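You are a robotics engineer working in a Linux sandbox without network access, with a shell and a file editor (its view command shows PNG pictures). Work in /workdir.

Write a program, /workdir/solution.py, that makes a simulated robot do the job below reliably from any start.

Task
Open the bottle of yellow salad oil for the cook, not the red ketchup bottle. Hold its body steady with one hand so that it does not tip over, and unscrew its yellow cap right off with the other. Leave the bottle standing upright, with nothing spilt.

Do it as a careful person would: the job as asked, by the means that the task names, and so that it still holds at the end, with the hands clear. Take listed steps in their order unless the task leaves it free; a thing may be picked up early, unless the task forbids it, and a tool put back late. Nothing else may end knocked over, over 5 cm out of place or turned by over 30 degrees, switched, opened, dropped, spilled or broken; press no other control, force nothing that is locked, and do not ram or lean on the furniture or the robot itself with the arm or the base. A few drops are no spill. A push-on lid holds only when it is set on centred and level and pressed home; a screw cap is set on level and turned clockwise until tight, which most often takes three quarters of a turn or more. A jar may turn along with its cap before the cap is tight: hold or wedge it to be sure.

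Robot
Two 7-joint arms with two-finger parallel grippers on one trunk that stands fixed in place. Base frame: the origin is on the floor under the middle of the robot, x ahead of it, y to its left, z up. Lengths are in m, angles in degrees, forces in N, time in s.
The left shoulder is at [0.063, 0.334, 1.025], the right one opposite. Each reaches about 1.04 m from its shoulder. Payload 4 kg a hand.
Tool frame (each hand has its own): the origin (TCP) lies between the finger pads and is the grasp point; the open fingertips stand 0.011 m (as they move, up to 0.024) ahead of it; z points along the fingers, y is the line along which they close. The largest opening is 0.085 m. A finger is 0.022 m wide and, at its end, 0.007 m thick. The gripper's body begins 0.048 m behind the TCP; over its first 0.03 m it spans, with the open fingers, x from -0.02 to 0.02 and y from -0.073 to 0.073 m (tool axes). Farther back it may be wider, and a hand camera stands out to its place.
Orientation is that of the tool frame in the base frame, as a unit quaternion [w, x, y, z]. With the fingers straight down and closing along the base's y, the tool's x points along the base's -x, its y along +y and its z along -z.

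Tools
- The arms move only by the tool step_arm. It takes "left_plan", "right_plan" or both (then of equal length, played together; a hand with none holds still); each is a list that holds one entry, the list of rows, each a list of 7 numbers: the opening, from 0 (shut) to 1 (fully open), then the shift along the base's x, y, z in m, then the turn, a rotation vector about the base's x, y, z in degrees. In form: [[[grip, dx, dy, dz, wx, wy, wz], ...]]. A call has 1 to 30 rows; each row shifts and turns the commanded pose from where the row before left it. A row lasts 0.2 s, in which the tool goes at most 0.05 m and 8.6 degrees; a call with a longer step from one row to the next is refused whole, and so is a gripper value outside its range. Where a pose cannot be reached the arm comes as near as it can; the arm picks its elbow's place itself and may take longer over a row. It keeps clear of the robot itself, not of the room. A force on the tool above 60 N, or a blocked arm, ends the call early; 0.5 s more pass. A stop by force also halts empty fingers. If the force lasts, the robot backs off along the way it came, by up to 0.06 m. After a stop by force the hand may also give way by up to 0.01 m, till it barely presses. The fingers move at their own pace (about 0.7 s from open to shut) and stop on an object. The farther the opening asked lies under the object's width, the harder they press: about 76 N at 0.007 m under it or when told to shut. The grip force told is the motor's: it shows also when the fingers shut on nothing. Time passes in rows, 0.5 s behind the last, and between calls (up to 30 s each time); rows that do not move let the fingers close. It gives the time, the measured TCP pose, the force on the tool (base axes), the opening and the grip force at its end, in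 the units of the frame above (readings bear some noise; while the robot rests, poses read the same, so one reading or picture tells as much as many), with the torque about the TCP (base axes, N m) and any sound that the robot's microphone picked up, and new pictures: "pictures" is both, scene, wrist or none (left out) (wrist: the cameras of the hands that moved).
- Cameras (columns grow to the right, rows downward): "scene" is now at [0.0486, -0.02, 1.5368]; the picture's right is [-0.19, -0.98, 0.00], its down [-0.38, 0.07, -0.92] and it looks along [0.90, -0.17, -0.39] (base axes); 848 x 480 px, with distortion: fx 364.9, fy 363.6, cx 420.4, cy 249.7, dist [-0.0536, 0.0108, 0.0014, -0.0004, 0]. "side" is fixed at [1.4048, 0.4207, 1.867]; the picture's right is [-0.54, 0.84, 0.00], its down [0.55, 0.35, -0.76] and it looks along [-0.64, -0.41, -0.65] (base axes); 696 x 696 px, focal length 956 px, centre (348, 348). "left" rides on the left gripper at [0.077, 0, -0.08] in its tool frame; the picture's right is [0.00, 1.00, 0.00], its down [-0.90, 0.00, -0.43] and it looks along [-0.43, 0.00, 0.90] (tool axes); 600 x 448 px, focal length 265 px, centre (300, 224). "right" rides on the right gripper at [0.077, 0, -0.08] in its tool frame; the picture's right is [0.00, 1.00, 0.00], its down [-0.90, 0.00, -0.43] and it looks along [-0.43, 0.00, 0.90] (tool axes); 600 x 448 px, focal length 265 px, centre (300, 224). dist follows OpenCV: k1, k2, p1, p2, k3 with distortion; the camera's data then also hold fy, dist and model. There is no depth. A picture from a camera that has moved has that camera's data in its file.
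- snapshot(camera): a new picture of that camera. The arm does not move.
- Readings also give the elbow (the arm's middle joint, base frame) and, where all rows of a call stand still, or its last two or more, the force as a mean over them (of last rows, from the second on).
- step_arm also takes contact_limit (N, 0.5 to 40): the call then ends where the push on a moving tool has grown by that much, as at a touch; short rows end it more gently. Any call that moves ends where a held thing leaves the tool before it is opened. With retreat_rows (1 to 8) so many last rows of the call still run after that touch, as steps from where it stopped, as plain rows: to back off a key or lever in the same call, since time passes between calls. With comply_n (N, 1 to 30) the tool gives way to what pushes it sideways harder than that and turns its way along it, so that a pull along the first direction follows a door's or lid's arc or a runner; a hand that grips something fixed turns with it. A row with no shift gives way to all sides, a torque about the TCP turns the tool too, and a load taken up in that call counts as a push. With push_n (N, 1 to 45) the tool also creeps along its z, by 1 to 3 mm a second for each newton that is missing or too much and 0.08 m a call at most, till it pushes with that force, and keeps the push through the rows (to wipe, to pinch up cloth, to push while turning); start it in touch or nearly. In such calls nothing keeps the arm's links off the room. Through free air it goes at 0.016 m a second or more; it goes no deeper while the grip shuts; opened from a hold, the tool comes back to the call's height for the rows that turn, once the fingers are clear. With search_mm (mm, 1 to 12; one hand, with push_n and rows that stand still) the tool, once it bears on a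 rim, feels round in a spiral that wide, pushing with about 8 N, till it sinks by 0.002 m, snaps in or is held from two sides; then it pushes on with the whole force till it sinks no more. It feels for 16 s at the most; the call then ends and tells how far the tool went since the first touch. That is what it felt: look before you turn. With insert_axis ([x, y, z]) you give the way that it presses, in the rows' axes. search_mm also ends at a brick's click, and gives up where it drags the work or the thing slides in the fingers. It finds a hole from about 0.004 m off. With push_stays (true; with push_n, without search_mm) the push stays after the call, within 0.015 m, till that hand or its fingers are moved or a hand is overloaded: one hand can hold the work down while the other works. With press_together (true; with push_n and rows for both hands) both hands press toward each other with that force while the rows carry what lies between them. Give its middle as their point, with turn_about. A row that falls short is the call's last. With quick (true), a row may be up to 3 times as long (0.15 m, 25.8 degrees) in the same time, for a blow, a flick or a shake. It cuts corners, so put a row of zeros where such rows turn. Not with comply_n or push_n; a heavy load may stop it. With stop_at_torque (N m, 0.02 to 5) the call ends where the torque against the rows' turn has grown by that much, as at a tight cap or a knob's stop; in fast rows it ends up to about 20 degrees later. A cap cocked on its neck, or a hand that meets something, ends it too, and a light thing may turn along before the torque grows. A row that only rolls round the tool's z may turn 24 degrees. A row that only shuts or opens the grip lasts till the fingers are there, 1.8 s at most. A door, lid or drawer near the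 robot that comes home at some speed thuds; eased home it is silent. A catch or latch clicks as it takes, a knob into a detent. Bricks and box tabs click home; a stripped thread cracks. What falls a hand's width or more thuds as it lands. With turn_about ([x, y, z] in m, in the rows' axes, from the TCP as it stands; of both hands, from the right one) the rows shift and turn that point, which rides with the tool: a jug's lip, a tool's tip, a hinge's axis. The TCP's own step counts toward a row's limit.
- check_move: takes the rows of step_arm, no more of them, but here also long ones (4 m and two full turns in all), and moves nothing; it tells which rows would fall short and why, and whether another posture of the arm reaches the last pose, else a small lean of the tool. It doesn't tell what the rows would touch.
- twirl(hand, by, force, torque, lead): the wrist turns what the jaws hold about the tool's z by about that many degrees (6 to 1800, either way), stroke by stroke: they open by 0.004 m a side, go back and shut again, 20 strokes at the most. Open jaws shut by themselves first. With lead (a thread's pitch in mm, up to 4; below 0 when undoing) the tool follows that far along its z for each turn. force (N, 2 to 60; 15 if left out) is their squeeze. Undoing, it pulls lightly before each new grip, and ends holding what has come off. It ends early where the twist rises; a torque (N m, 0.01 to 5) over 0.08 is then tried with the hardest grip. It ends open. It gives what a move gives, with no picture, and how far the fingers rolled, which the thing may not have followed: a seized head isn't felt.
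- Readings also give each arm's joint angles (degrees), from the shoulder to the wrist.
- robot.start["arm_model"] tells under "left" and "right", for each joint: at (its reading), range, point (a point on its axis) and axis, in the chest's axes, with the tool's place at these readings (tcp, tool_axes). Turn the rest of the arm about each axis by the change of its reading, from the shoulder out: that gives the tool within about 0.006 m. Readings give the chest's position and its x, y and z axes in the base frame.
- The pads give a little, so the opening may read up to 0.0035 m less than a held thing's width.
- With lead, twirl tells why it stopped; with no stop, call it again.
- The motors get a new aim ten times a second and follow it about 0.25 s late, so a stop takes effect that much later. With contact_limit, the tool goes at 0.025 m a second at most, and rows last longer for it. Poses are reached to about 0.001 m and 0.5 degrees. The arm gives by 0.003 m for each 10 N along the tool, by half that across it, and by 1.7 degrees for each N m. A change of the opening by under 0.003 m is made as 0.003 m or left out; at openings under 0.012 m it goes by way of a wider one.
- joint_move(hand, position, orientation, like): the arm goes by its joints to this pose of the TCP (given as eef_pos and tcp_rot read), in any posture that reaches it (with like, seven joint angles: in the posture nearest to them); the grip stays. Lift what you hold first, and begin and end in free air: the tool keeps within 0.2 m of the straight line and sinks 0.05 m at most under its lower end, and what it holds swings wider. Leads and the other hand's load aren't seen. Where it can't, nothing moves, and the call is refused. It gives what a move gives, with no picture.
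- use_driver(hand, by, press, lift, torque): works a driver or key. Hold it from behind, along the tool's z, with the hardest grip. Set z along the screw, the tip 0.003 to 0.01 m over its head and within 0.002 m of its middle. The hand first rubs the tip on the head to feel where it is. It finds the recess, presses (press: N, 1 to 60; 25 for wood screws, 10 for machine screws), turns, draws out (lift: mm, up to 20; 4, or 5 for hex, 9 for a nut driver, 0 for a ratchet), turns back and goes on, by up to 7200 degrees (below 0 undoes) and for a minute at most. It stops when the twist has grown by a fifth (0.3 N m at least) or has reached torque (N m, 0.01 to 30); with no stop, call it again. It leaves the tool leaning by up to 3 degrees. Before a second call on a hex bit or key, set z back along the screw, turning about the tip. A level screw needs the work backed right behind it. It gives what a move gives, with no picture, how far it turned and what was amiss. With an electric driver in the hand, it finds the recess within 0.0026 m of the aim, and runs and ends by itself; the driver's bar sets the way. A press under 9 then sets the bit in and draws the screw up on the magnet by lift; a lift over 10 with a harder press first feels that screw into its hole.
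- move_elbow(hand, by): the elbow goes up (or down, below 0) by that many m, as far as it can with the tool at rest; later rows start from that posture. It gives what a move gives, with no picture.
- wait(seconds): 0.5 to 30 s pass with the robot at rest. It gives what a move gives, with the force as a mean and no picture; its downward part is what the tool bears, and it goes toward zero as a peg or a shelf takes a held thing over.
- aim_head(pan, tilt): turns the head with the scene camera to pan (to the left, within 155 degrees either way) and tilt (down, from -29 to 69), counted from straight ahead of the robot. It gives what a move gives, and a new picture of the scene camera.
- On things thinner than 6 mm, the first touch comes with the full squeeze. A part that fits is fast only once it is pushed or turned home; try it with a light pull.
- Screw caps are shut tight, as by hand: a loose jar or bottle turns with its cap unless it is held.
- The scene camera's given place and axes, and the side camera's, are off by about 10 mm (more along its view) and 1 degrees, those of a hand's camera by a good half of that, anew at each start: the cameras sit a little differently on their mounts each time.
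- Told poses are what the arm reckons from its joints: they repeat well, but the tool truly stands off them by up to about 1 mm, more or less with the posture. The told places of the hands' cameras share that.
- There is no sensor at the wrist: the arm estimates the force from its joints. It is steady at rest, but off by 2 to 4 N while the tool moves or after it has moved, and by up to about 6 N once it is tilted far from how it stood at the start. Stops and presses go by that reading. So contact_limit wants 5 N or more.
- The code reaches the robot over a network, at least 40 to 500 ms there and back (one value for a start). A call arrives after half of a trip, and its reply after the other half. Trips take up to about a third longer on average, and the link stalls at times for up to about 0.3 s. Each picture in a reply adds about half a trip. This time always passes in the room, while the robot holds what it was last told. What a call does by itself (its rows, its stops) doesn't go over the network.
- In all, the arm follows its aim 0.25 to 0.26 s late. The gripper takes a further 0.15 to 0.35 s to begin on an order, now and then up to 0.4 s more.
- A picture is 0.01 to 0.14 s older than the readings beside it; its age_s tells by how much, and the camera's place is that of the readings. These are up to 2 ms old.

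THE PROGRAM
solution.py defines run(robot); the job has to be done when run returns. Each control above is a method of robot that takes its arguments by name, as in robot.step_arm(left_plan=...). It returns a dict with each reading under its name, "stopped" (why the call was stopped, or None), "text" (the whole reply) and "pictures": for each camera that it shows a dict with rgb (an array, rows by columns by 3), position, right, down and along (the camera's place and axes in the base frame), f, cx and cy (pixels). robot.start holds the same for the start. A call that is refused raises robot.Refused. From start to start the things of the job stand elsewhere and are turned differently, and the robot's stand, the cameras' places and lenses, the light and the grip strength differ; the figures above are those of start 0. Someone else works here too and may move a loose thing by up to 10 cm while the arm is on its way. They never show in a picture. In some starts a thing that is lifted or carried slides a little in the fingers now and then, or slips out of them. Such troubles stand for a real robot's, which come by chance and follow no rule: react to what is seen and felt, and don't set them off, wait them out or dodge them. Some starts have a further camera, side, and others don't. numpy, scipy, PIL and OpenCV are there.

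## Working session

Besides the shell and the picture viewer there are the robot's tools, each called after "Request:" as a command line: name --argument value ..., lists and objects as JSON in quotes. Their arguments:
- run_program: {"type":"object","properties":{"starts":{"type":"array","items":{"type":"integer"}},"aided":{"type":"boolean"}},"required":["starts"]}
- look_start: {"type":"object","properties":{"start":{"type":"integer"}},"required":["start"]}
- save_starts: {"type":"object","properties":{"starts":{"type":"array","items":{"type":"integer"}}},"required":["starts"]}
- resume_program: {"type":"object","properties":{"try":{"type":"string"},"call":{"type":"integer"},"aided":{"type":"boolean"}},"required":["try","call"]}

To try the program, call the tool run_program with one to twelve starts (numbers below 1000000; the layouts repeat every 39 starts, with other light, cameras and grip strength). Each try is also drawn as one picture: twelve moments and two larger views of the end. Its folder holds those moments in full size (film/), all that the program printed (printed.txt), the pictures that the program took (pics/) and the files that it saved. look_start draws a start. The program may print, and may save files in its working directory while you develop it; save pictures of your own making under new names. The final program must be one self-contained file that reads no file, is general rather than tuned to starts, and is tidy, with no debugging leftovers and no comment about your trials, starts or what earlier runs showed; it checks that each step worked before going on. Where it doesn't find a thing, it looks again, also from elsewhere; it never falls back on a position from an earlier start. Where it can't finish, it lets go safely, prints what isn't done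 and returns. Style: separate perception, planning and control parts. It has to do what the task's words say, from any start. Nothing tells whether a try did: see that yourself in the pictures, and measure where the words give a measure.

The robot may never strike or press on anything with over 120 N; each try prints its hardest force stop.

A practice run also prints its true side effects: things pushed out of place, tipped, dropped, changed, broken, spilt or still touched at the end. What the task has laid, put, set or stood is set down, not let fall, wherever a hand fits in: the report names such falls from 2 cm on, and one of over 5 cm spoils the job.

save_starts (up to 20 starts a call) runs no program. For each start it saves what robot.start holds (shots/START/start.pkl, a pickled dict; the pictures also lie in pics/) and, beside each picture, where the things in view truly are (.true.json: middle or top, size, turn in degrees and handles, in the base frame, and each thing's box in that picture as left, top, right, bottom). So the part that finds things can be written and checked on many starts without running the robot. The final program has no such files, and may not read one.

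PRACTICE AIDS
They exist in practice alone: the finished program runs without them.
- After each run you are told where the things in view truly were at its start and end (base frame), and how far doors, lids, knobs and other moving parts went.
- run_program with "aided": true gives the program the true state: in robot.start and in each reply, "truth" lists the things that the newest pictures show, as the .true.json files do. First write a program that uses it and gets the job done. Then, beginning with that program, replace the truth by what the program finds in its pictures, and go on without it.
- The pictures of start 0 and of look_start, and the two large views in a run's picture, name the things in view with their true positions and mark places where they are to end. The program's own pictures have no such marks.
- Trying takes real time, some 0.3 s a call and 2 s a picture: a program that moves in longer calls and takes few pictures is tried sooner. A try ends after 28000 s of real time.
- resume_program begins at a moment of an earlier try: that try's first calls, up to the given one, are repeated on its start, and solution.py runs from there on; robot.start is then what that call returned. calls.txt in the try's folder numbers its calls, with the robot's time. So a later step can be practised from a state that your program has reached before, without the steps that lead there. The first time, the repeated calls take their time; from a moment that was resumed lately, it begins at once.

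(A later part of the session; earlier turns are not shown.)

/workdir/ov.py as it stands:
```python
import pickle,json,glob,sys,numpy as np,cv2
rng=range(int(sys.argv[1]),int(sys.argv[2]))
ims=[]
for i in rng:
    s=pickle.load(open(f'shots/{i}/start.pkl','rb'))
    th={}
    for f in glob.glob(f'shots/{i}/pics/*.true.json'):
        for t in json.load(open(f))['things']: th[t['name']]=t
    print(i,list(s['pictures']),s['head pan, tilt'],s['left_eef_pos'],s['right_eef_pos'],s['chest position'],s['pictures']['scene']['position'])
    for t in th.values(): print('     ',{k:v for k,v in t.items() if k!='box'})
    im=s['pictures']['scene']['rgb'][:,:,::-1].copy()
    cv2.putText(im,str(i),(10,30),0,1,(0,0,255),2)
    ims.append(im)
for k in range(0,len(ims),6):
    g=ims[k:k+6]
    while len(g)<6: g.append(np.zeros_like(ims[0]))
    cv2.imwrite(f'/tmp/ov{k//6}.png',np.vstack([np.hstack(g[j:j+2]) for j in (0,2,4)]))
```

View /tmp/ov0.png

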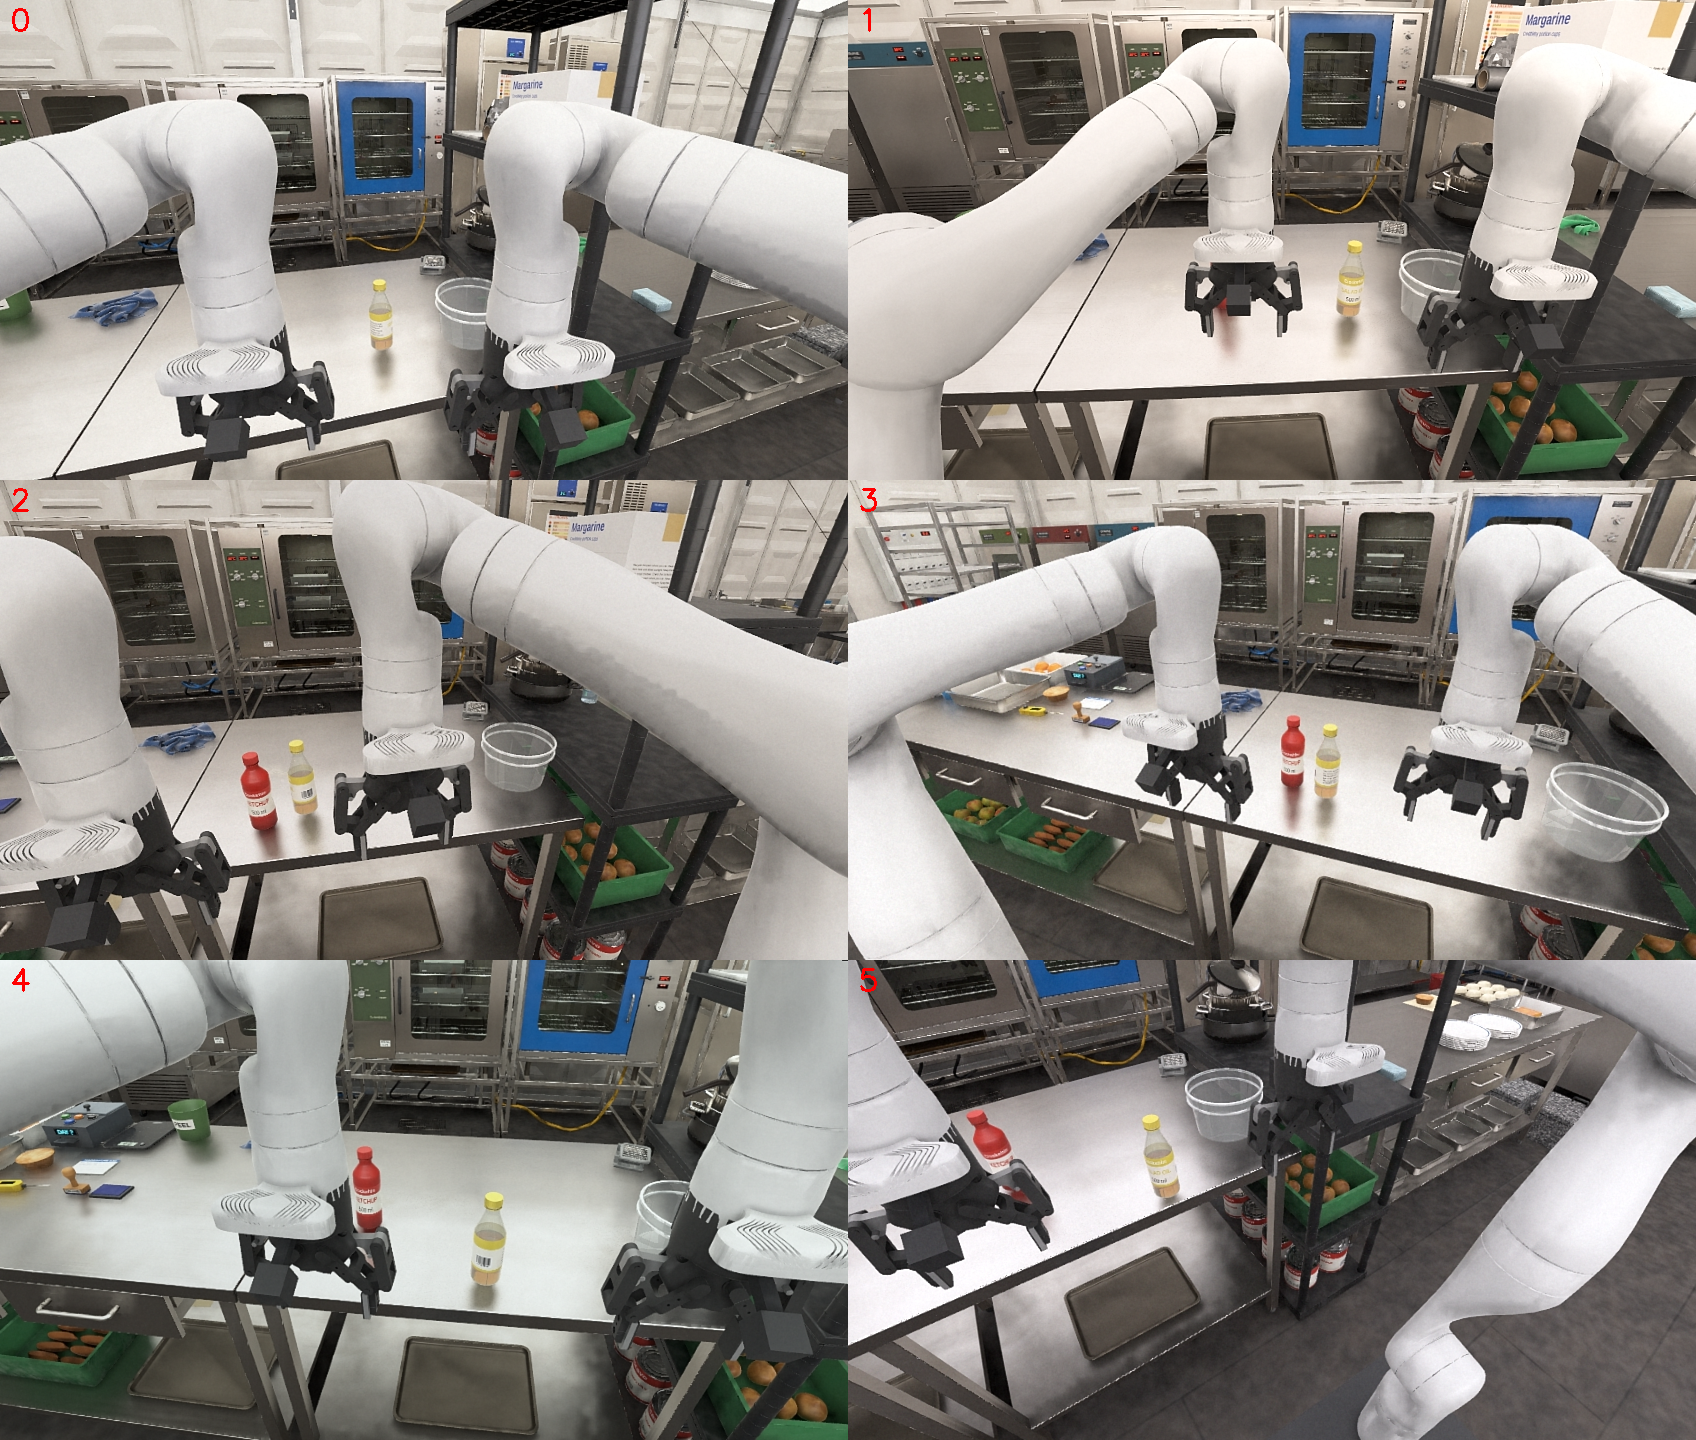

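View /tmp/ov1.png

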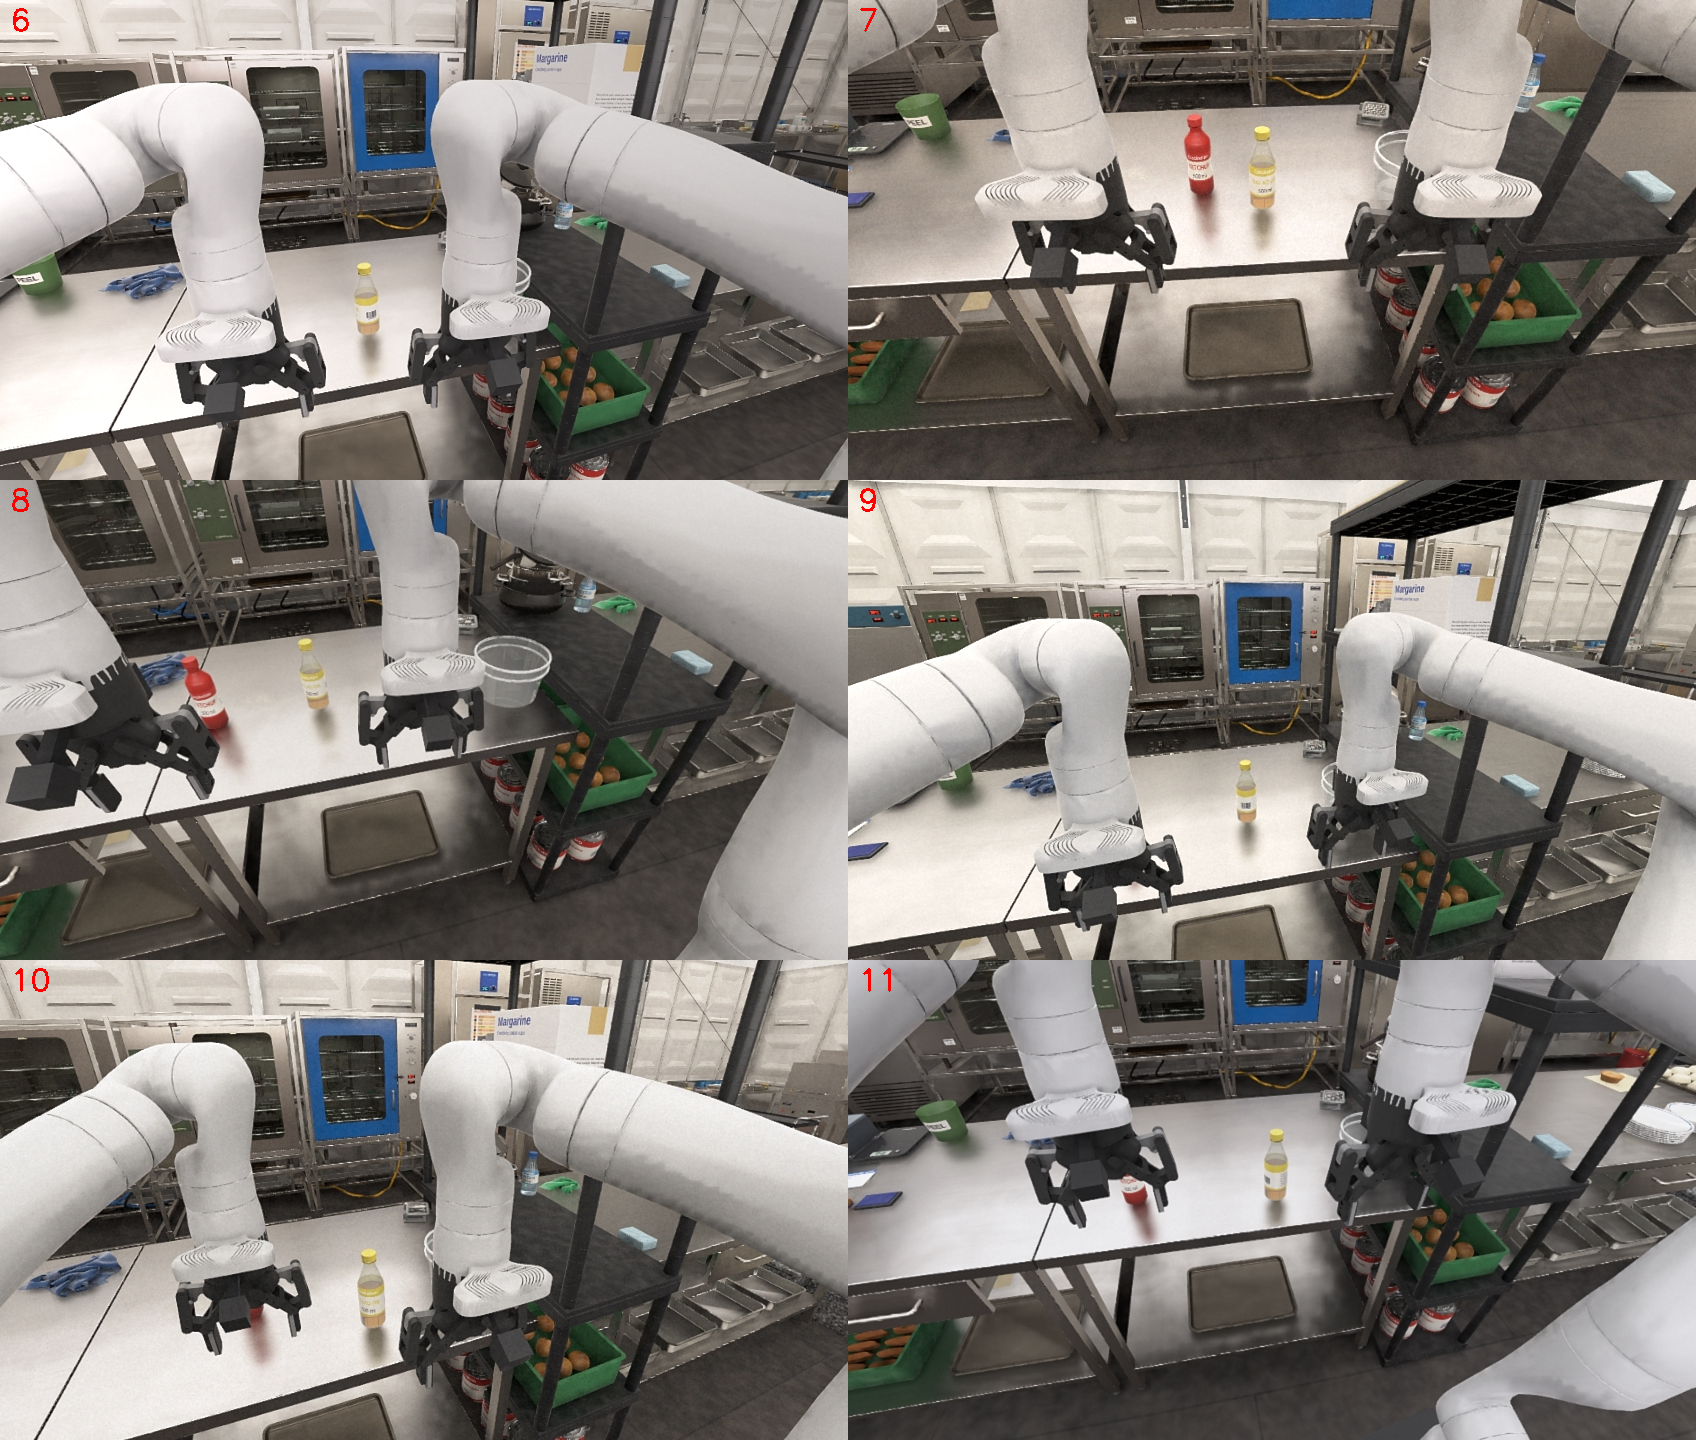

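View /tmp/ov2.png

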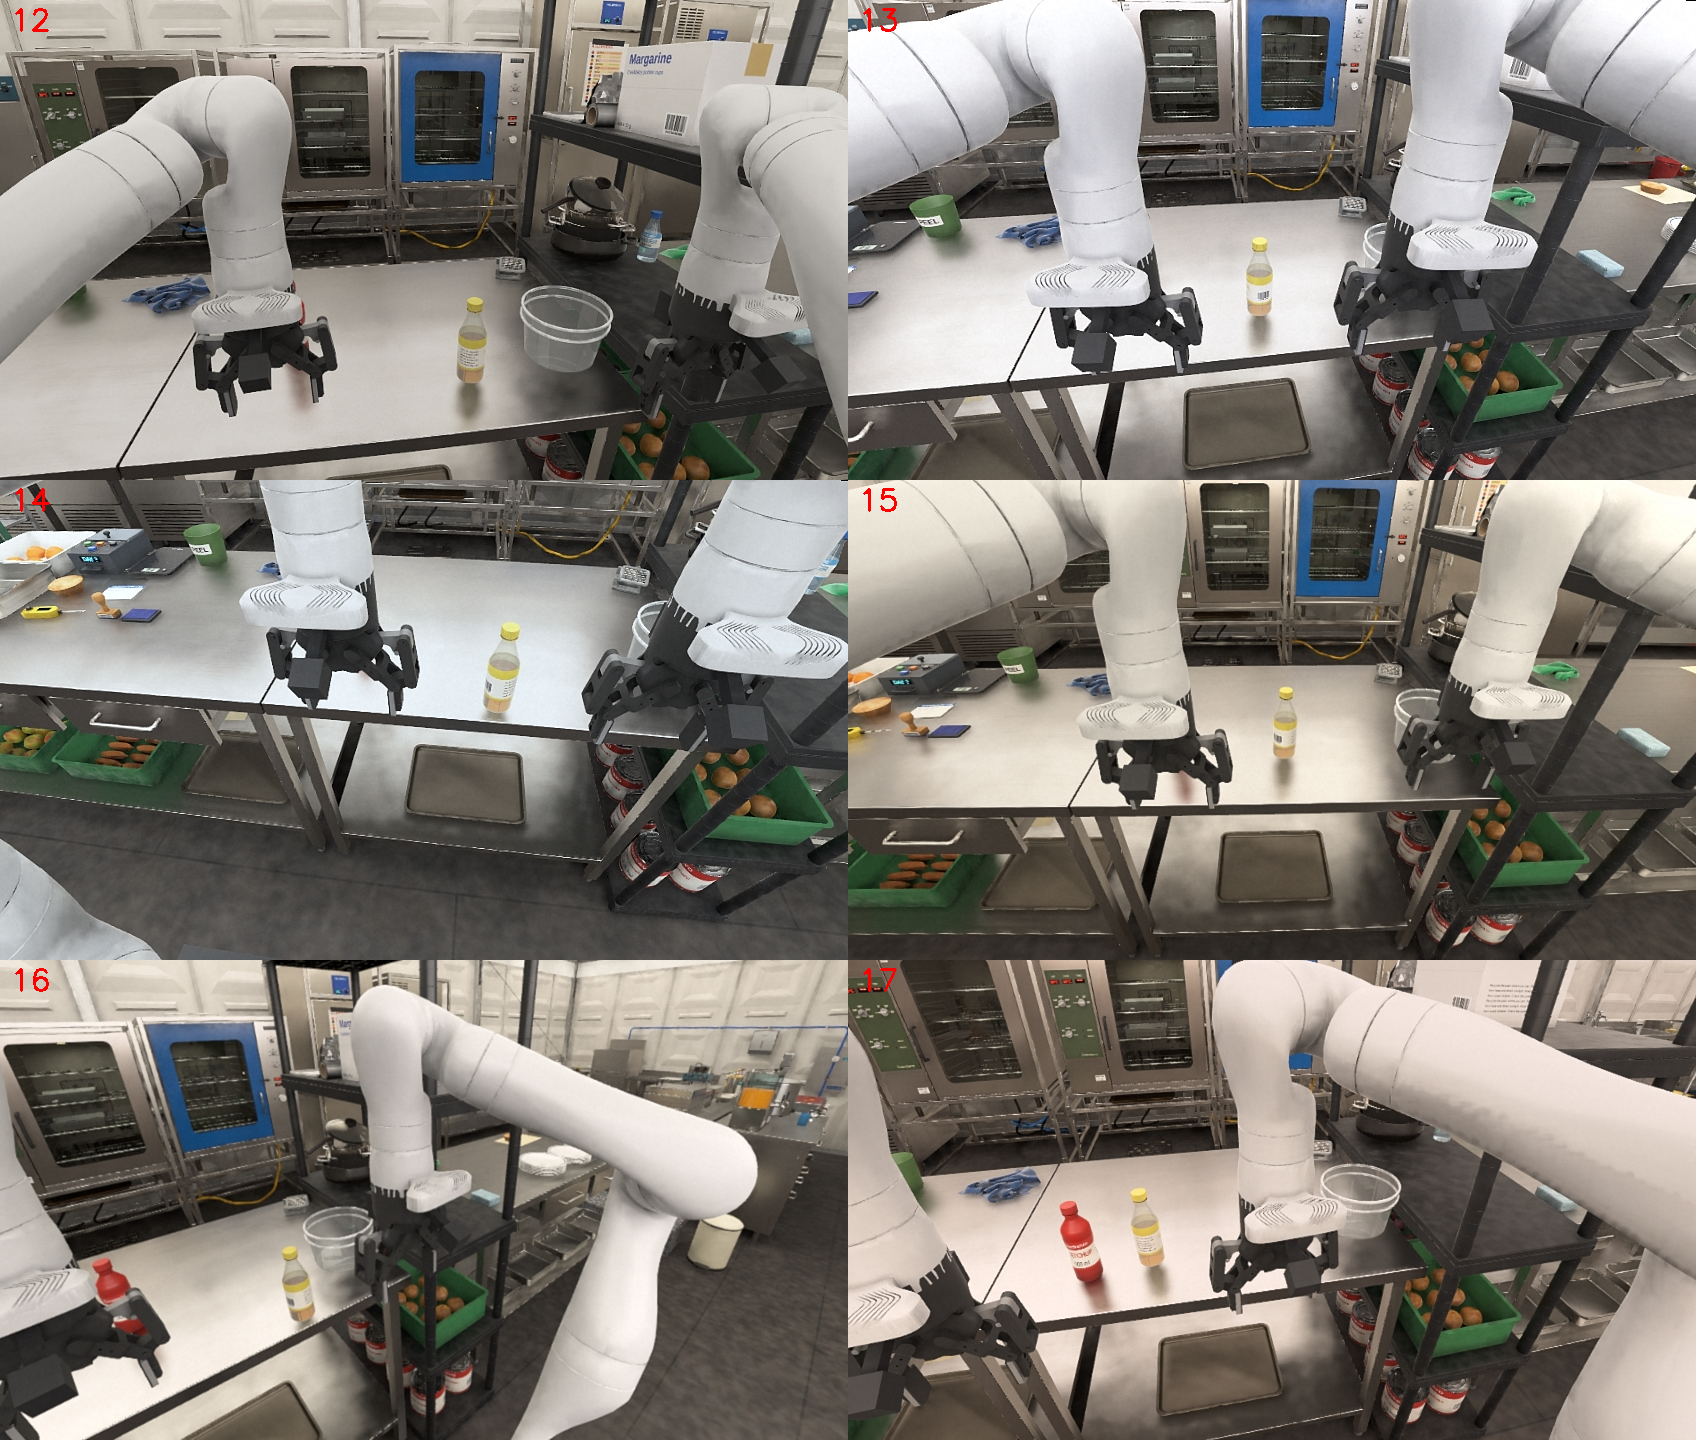

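Request:
save_starts --starts '[20,21,22,23,24,25,26,27,28,29,30,31,32,33,34,35,36,37,38]'

```text
shots/20: start.pkl, pics/000_scene.true.json, pics/000_right.true.json, pics/000_left.true.json, pics/000_side.true.json
shots/21: start.pkl, pics/000_scene.true.json, pics/000_right.true.json, pics/000_left.true.json, pics/000_side.true.json
shots/22: start.pkl, pics/000_scene.true.json, pics/000_right.true.json, pics/000_left.true.json, pics/000_side.true.json
shots/23: start.pkl, pics/000_scene.true.json, pics/000_right.true.json, pics/000_left.true.json, pics/000_side.true.json
shots/24: start.pkl, pics/000_scene.true.json, pics/000_right.true.json, pics/000_left.true.json, pics/000_side.true.json
shots/25: start.pkl, pics/000_scene.true.json, pics/000_right.true.json, pics/000_left.true.json, pics/000_side.true.json
shots/26: start.pkl, pics/000_scene.true.json, pics/000_right.true.json, pics/000_left.true.json, pics/000_side.true.json
shots/27: start.pkl, pics/000_scene.true.json, pics/000_right.true.json, pics/000_left.true.json, pics/000_side.true.json
shots/28: start.pkl, pics/000_scene.true.json, pics/000_right.true.json, pics/000_left.true.json, pics/000_side.true.json
shots/29: start.pkl, pics/000_scene.true.json, pics/000_right.true.json, pics/000_left.true.json, pics/000_side.true.json
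shots/30: start.pkl, pics/000_scene.true.json, pics/000_right.true.json, pics/000_left.true.json, pics/000_side.true.json
shots/31: start.pkl, pics/000_scene.true.json, pics/000_right.true.json, pics/000_left.true.json, pics/000_side.true.json
shots/32: start.pkl, pics/000_scene.true.json, pics/000_right.true.json, pics/000_left.true.json, pics/000_side.true.json
shots/33: start.pkl, pics/000_scene.true.json, pics/000_right.true.json, pics/000_left.true.json, pics/000_side.true.json
shots/34: start.pkl, pics/000_scene.true.json, pics/000_right.true.json, pics/000_left.true.json, pics/000_side.true.json
shots/35: start.pkl, pics/000_scene.true.json, pics/000_right.true.json, pics/000_left.true.json, pics/000_side.true.json
shots/36: start.pkl, pics/000_scene.true.json, pics/000_right.true.json, pics/000_left.true.json, pics/000_side.true.json
shots/37: start.pkl, pics/000_scene.true.json, pics/000_right.true.json, pics/000_left.true.json, pics/000_side.true.json
shots/38: start.pkl, pics/000_scene.true.json, pics/000_right.true.json, pics/000_left.true.json, pics/000_side.true.json
```

```bash
cd /workdir; python3 ov.py 20 39 | cut -c1-170; cat > ov2.py <<'E'
import pickle,numpy as np,cv2
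ims=[]
for i in range(39):
    s=pickle.load(open(f'shots/{i}/start.pkl','rb'))
    if 'side' in s['pictures']:
        im=cv2.resize(s['pictures']['side']['rgb'][:,:,::-1].copy(),(348,348),interpolation=cv2.INTER_AREA)
    else: im=np.zeros((348,348,3),np.uint8)
    cv2.putText(im,str(i),(10,30),0,1,(0,0,255),2)
    ims.append(im)
ims.append(ims[0]*0)
for k in range(2):
    g=ims[k*20:k*20+20]
    cv2.imwrite(f'/tmp/side{k}.png',np.vstack([np.hstack(g[j:j+5]) for j in (0,5,10,15)]))
E
python3 ov2.py
```

```text
20 ['scene', 'right', 'left', 'side'] [9.1, 20.8] [0.3332, 0.174, 1.1888] [0.349, -0.139, 1.1889] [-0.0001, 0.0, 1.0248] [0.0497 0.017  1.5408]
      {'name': 'salad oil bottle', 'centre': [0.913, 0.034, 0.979], 'size': [0.064, 0.064, 0.198], 'yaw': -100.0, 'tilt': 0, 'foot_top_z': [0.88, 1.078]}
21 ['scene', 'right', 'left', 'side'] [-11.4, 30.7] [0.3672, 0.0847, 1.189] [0.3291, -0.1822, 1.2214] [0.0, 0.0, 1.0249] [ 0.0451 -0.0205  1.5227]
      {'name': 'salad oil bottle', 'centre': [0.745, -0.089, 0.979], 'size': [0.064, 0.064, 0.198], 'yaw': 179.0, 'tilt': 0, 'foot_top_z': [0.88, 1.078]}
      {'name': 'lid', 'centre': [0.745, -0.089, 1.073], 'size': [0.034, 0.034, 0.016], 'yaw': 179.0, 'tilt': 0, 'foot_top_z': [1.065, 1.081]}
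22 ['scene', 'right', 'left', 'side'] [8.3, 30.9] [0.3391, 0.1631, 1.1891] [0.3686, -0.0758, 1.1896] [-0.0001, -0.0, 1.025] [0.0459 0.0148 1.5222]
      {'name': 'salad oil bottle', 'centre': [0.777, 0.093, 0.979], 'size': [0.064, 0.064, 0.198], 'yaw': -115.0, 'tilt': 0, 'foot_top_z': [0.88, 1.078]}
23 ['scene', 'right', 'left', 'side'] [-2.5, 25.2] [0.3472, 0.1457, 1.1893] [0.3395, -0.1621, 1.1888] [0.0, 0.0, 1.0249] [ 0.0497 -0.0046  1.5326]
      {'name': 'salad oil bottle', 'centre': [0.784, -0.037, 0.979], 'size': [0.064, 0.064, 0.198], 'yaw': -144.0, 'tilt': 0, 'foot_top_z': [0.88, 1.078]}
24 ['scene', 'right', 'left', 'side'] [7.9, 46.3] [0.3485, 0.1427, 1.1892] [0.3562, -0.1227, 1.1884] [-0.0, 0.0, 1.0249] [0.0339 0.0125 1.4961]
      {'name': 'salad oil bottle', 'centre': [0.735, 0.006, 0.979], 'size': [0.064, 0.064, 0.198], 'yaw': 44.0, 'tilt': 0, 'foot_top_z': [0.88, 1.078]}
      {'name': 'lid', 'centre': [0.735, 0.006, 1.073], 'size': [0.034, 0.034, 0.016], 'yaw': 44.0, 'tilt': 0, 'foot_top_z': [1.065, 1.081]}
      {'name': 'ketchup bottle', 'centre': [0.59, 0.225, 0.979], 'size': [0.064, 0.064, 0.198], 'yaw': -88.0, 'tilt': 0, 'foot_top_z': [0.88, 1.078]}
      {'name': 'clear round tub', 'centre': [0.531, -0.343, 0.946], 'size': [0.21, 0.205, 0.132], 'yaw': -88.0, 'tilt': 0, 'foot_top_z': [0.88, 1.012]}
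25 ['scene', 'right', 'left', 'side'] [-1.3, 42.0] [0.315, 0.2058, 1.2323] [0.3727, -0.0491, 1.2129] [-0.0001, 0.0, 1.0248] [ 0.0388 -0.0021  1.5031]
      {'name': 'salad oil bottle', 'centre': [0.863, 0.159, 0.979], 'size': [0.064, 0.064, 0.198], 'yaw': 120.0, 'tilt': 0, 'foot_top_z': [0.88, 1.078]}
26 ['scene', 'right', 'left', 'side'] [-11.1, 44.5] [0.358, 0.1148, 1.1889] [0.3186, -0.2, 1.2213] [-0.0001, -0.0, 1.0249] [ 0.0347 -0.0179  1.499 ]
      {'name': 'salad oil bottle', 'centre': [0.783, -0.05, 0.979], 'size': [0.064, 0.064, 0.198], 'yaw': -166.0, 'tilt': 0, 'foot_top_z': [0.88, 1.078]}
27 ['scene', 'right', 'left', 'side'] [-10.4, 39.7] [0.3723, 0.0537, 1.1883] [0.3798, -0.3886, 1.1889] [-0.0001, -0.0, 1.0248] [ 0.0392 -0.0175  1.5068]
      {'name': 'salad oil bottle', 'centre': [0.731, -0.226, 0.979], 'size': [0.064, 0.064, 0.198], 'yaw': 46.0, 'tilt': 0, 'foot_top_z': [0.88, 1.078]}
      {'name': 'lid', 'centre': [0.731, -0.226, 1.073], 'size': [0.034, 0.034, 0.016], 'yaw': 46.0, 'tilt': 0, 'foot_top_z': [1.065, 1.081]}
28 ['scene', 'right', 'left', 'side'] [-21.1, 35.5] [0.3521, 0.1328, 1.1888] [0.3266, -0.1866, 1.1893] [-0.0002, 0.0, 1.0248] [ 0.0374 -0.0361  1.5142]
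      {'name': 'salad oil bottle', 'centre': [0.698, -0.058, 0.979], 'size': [0.064, 0.064, 0.198], 'yaw': 69.0, 'tilt': 0, 'foot_top_z': [0.88, 1.078]}
      {'name': 'lid', 'centre': [0.698, -0.058, 1.073], 'size': [0.034, 0.034, 0.016], 'yaw': 69.0, 'tilt': 0, 'foot_top_z': [1.065, 1.081]}
29 ['scene', 'right', 'left', 'side'] [10.7, 30.7] [0.3322, 0.1769, 1.1891] [0.3452, -0.1477, 1.1889] [-0.0, 0.0, 1.0249] [0.0453 0.0192 1.5226]
      {'name': 'salad oil bottle', 'centre': [0.703, 0.003, 0.979], 'size': [0.064, 0.064, 0.198], 'yaw': 6.0, 'tilt': 0, 'foot_top_z': [0.88, 1.078]}
      {'name': 'lid', 'centre': [0.733, 0.244, 1.073], 'size': [0.034, 0.034, 0.016], 'yaw': -88.0, 'tilt': 0, 'foot_top_z': [1.065, 1.081]}
      {'name': 'clear round tub', 'centre': [0.496, -0.483, 0.946], 'size': [0.21, 0.205, 0.132], 'yaw': -88.0, 'tilt': 0, 'foot_top_z': [0.88, 1.012]}
30 ['scene', 'right', 'left', 'side'] [-20.8, 23.5] [0.3653, 0.094, 1.1886] [0.3302, -0.179, 1.1891] [-0.0, 0.0001, 1.0247] [ 0.0434 -0.0377  1.5357]
      {'name': 'salad oil bottle', 'centre': [0.974, -0.079, 0.979], 'size': [0.064, 0.064, 0.198], 'yaw': 102.0, 'tilt': 0, 'foot_top_z': [0.88, 1.078]}
31 ['scene', 'right', 'left', 'side'] [11.1, 18.5] [0.3552, 0.1247, 1.2154] [0.3418, -0.1565, 1.1888] [0.0001, -0.0, 1.0249] [0.0496 0.0208 1.5453]
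      {'name': 'salad oil bottle', 'centre': [0.994, -0.045, 0.979], 'size': [0.064, 0.064, 0.198], 'yaw': -71.0, 'tilt': 0, 'foot_top_z': [0.88, 1.078]}
32 ['scene', 'right', 'left', 'side'] [-0.7, 35.5] [0.3379, 0.1653, 1.1889] [0.334, -0.173, 1.22] [-0.0, -0.0002, 1.0249] [ 4.410e-02 -1.300e-03  1.514e+00]
      {'name': 'salad oil bottle', 'centre': [0.746, 0.015, 0.979], 'size': [0.064, 0.064, 0.198], 'yaw': -31.0, 'tilt': 0, 'foot_top_z': [0.88, 1.078]}
      {'name': 'lid', 'centre': [0.746, 0.015, 1.073], 'size': [0.034, 0.034, 0.016], 'yaw': -31.0, 'tilt': 0, 'foot_top_z': [1.065, 1.081]}
33 ['scene', 'right', 'left', 'side'] [-8.9, 41.9] [0.3337, 0.1739, 1.189] [0.3589, -0.1131, 1.1892] [0.0, 0.0, 1.0247] [ 0.0378 -0.0147  1.5032]
      {'name': 'salad oil bottle', 'centre': [0.633, 0.004, 0.979], 'size': [0.064, 0.064, 0.198], 'yaw': -91.0, 'tilt': 0, 'foot_top_z': [0.88, 1.078]}
      {'name': 'lid', 'centre': [0.69, -0.086, 1.073], 'size': [0.034, 0.034, 0.016], 'yaw': 92.0, 'tilt': 0, 'foot_top_z': [1.065, 1.081]}
      {'name': 'ketchup bottle', 'centre': [0.69, -0.086, 0.979], 'size': [0.064, 0.064, 0.198], 'yaw': 92.0, 'tilt': 0, 'foot_top_z': [0.88, 1.078]}
34 ['scene', 'right', 'left', 'side'] [-1.2, 26.9] [0.3715, 0.0568, 1.1889] [0.295, -0.2335, 1.2319] [-0.0002, 0.0001, 1.0249] [ 0.049  -0.0021  1.5295]
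      {'name': 'salad oil bottle', 'centre': [0.745, -0.184, 0.979], 'size': [0.064, 0.064, 0.198], 'yaw': 25.0, 'tilt': 0, 'foot_top_z': [0.88, 1.078]}
35 ['scene', 'right', 'left', 'side'] [2.3, 35.4] [0.369, 0.3987, 1.1887] [0.458, 0.0369, 1.1895] [-0.0001, -0.0001, 1.0246] [0.0441 0.0039 1.5142]
      {'name': 'salad oil bottle', 'centre': [0.73, 0.305, 0.979], 'size': [0.064, 0.064, 0.198], 'yaw': 167.0, 'tilt': 0, 'foot_top_z': [0.88, 1.078]}
      {'name': 'lid', 'centre': [0.73, 0.305, 1.073], 'size': [0.034, 0.034, 0.016], 'yaw': 167.0, 'tilt': 0, 'foot_top_z': [1.065, 1.081]}
36 ['scene', 'right', 'left', 'side'] [9.5, 41.9] [0.3551, 0.2918, 1.1889] [0.3647, -0.0918, 1.1888] [-0.0, 0.0, 1.0248] [0.0376 0.0157 1.5033]
      {'name': 'salad oil bottle', 'centre': [0.69, 0.154, 0.979], 'size': [0.064, 0.064, 0.198], 'yaw': -177.0, 'tilt': 0, 'foot_top_z': [0.88, 1.078]}
      {'name': 'lid', 'centre': [0.69, 0.154, 1.073], 'size': [0.034, 0.034, 0.016], 'yaw': -177.0, 'tilt': 0, 'foot_top_z': [1.065, 1.081]}
37 ['scene', 'right', 'left', 'side'] [-29.8, 26.3] [0.3737, -0.0436, 1.1893] [0.3766, -0.3919, 1.1889] [0.0001, 0.0001, 1.0247] [ 0.0354 -0.0523  1.5307]
      {'name': 'salad oil bottle', 'centre': [0.742, -0.399, 0.979], 'size': [0.064, 0.064, 0.198], 'yaw': 118.0, 'tilt': 0, 'foot_top_z': [0.88, 1.078]}
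      {'name': 'lid', 'centre': [0.742, -0.399, 1.073], 'size': [0.034, 0.034, 0.016], 'yaw': 118.0, 'tilt': 0, 'foot_top_z': [1.065, 1.081]}
38 ['scene', 'right', 'left', 'side'] [-16.1, 33.7] [0.3585, 0.1126, 1.1889] [0.3377, -0.1658, 1.1889] [-0.0002, -0.0001, 1.0247] [ 0.0413 -0.028   1.5174]
      {'name': 'salad oil bottle', 'centre': [0.817, -0.005, 0.979], 'size': [0.064, 0.064, 0.198], 'yaw': 43.0, 'tilt': 0, 'foot_top_z': [0.88, 1.078]}
```

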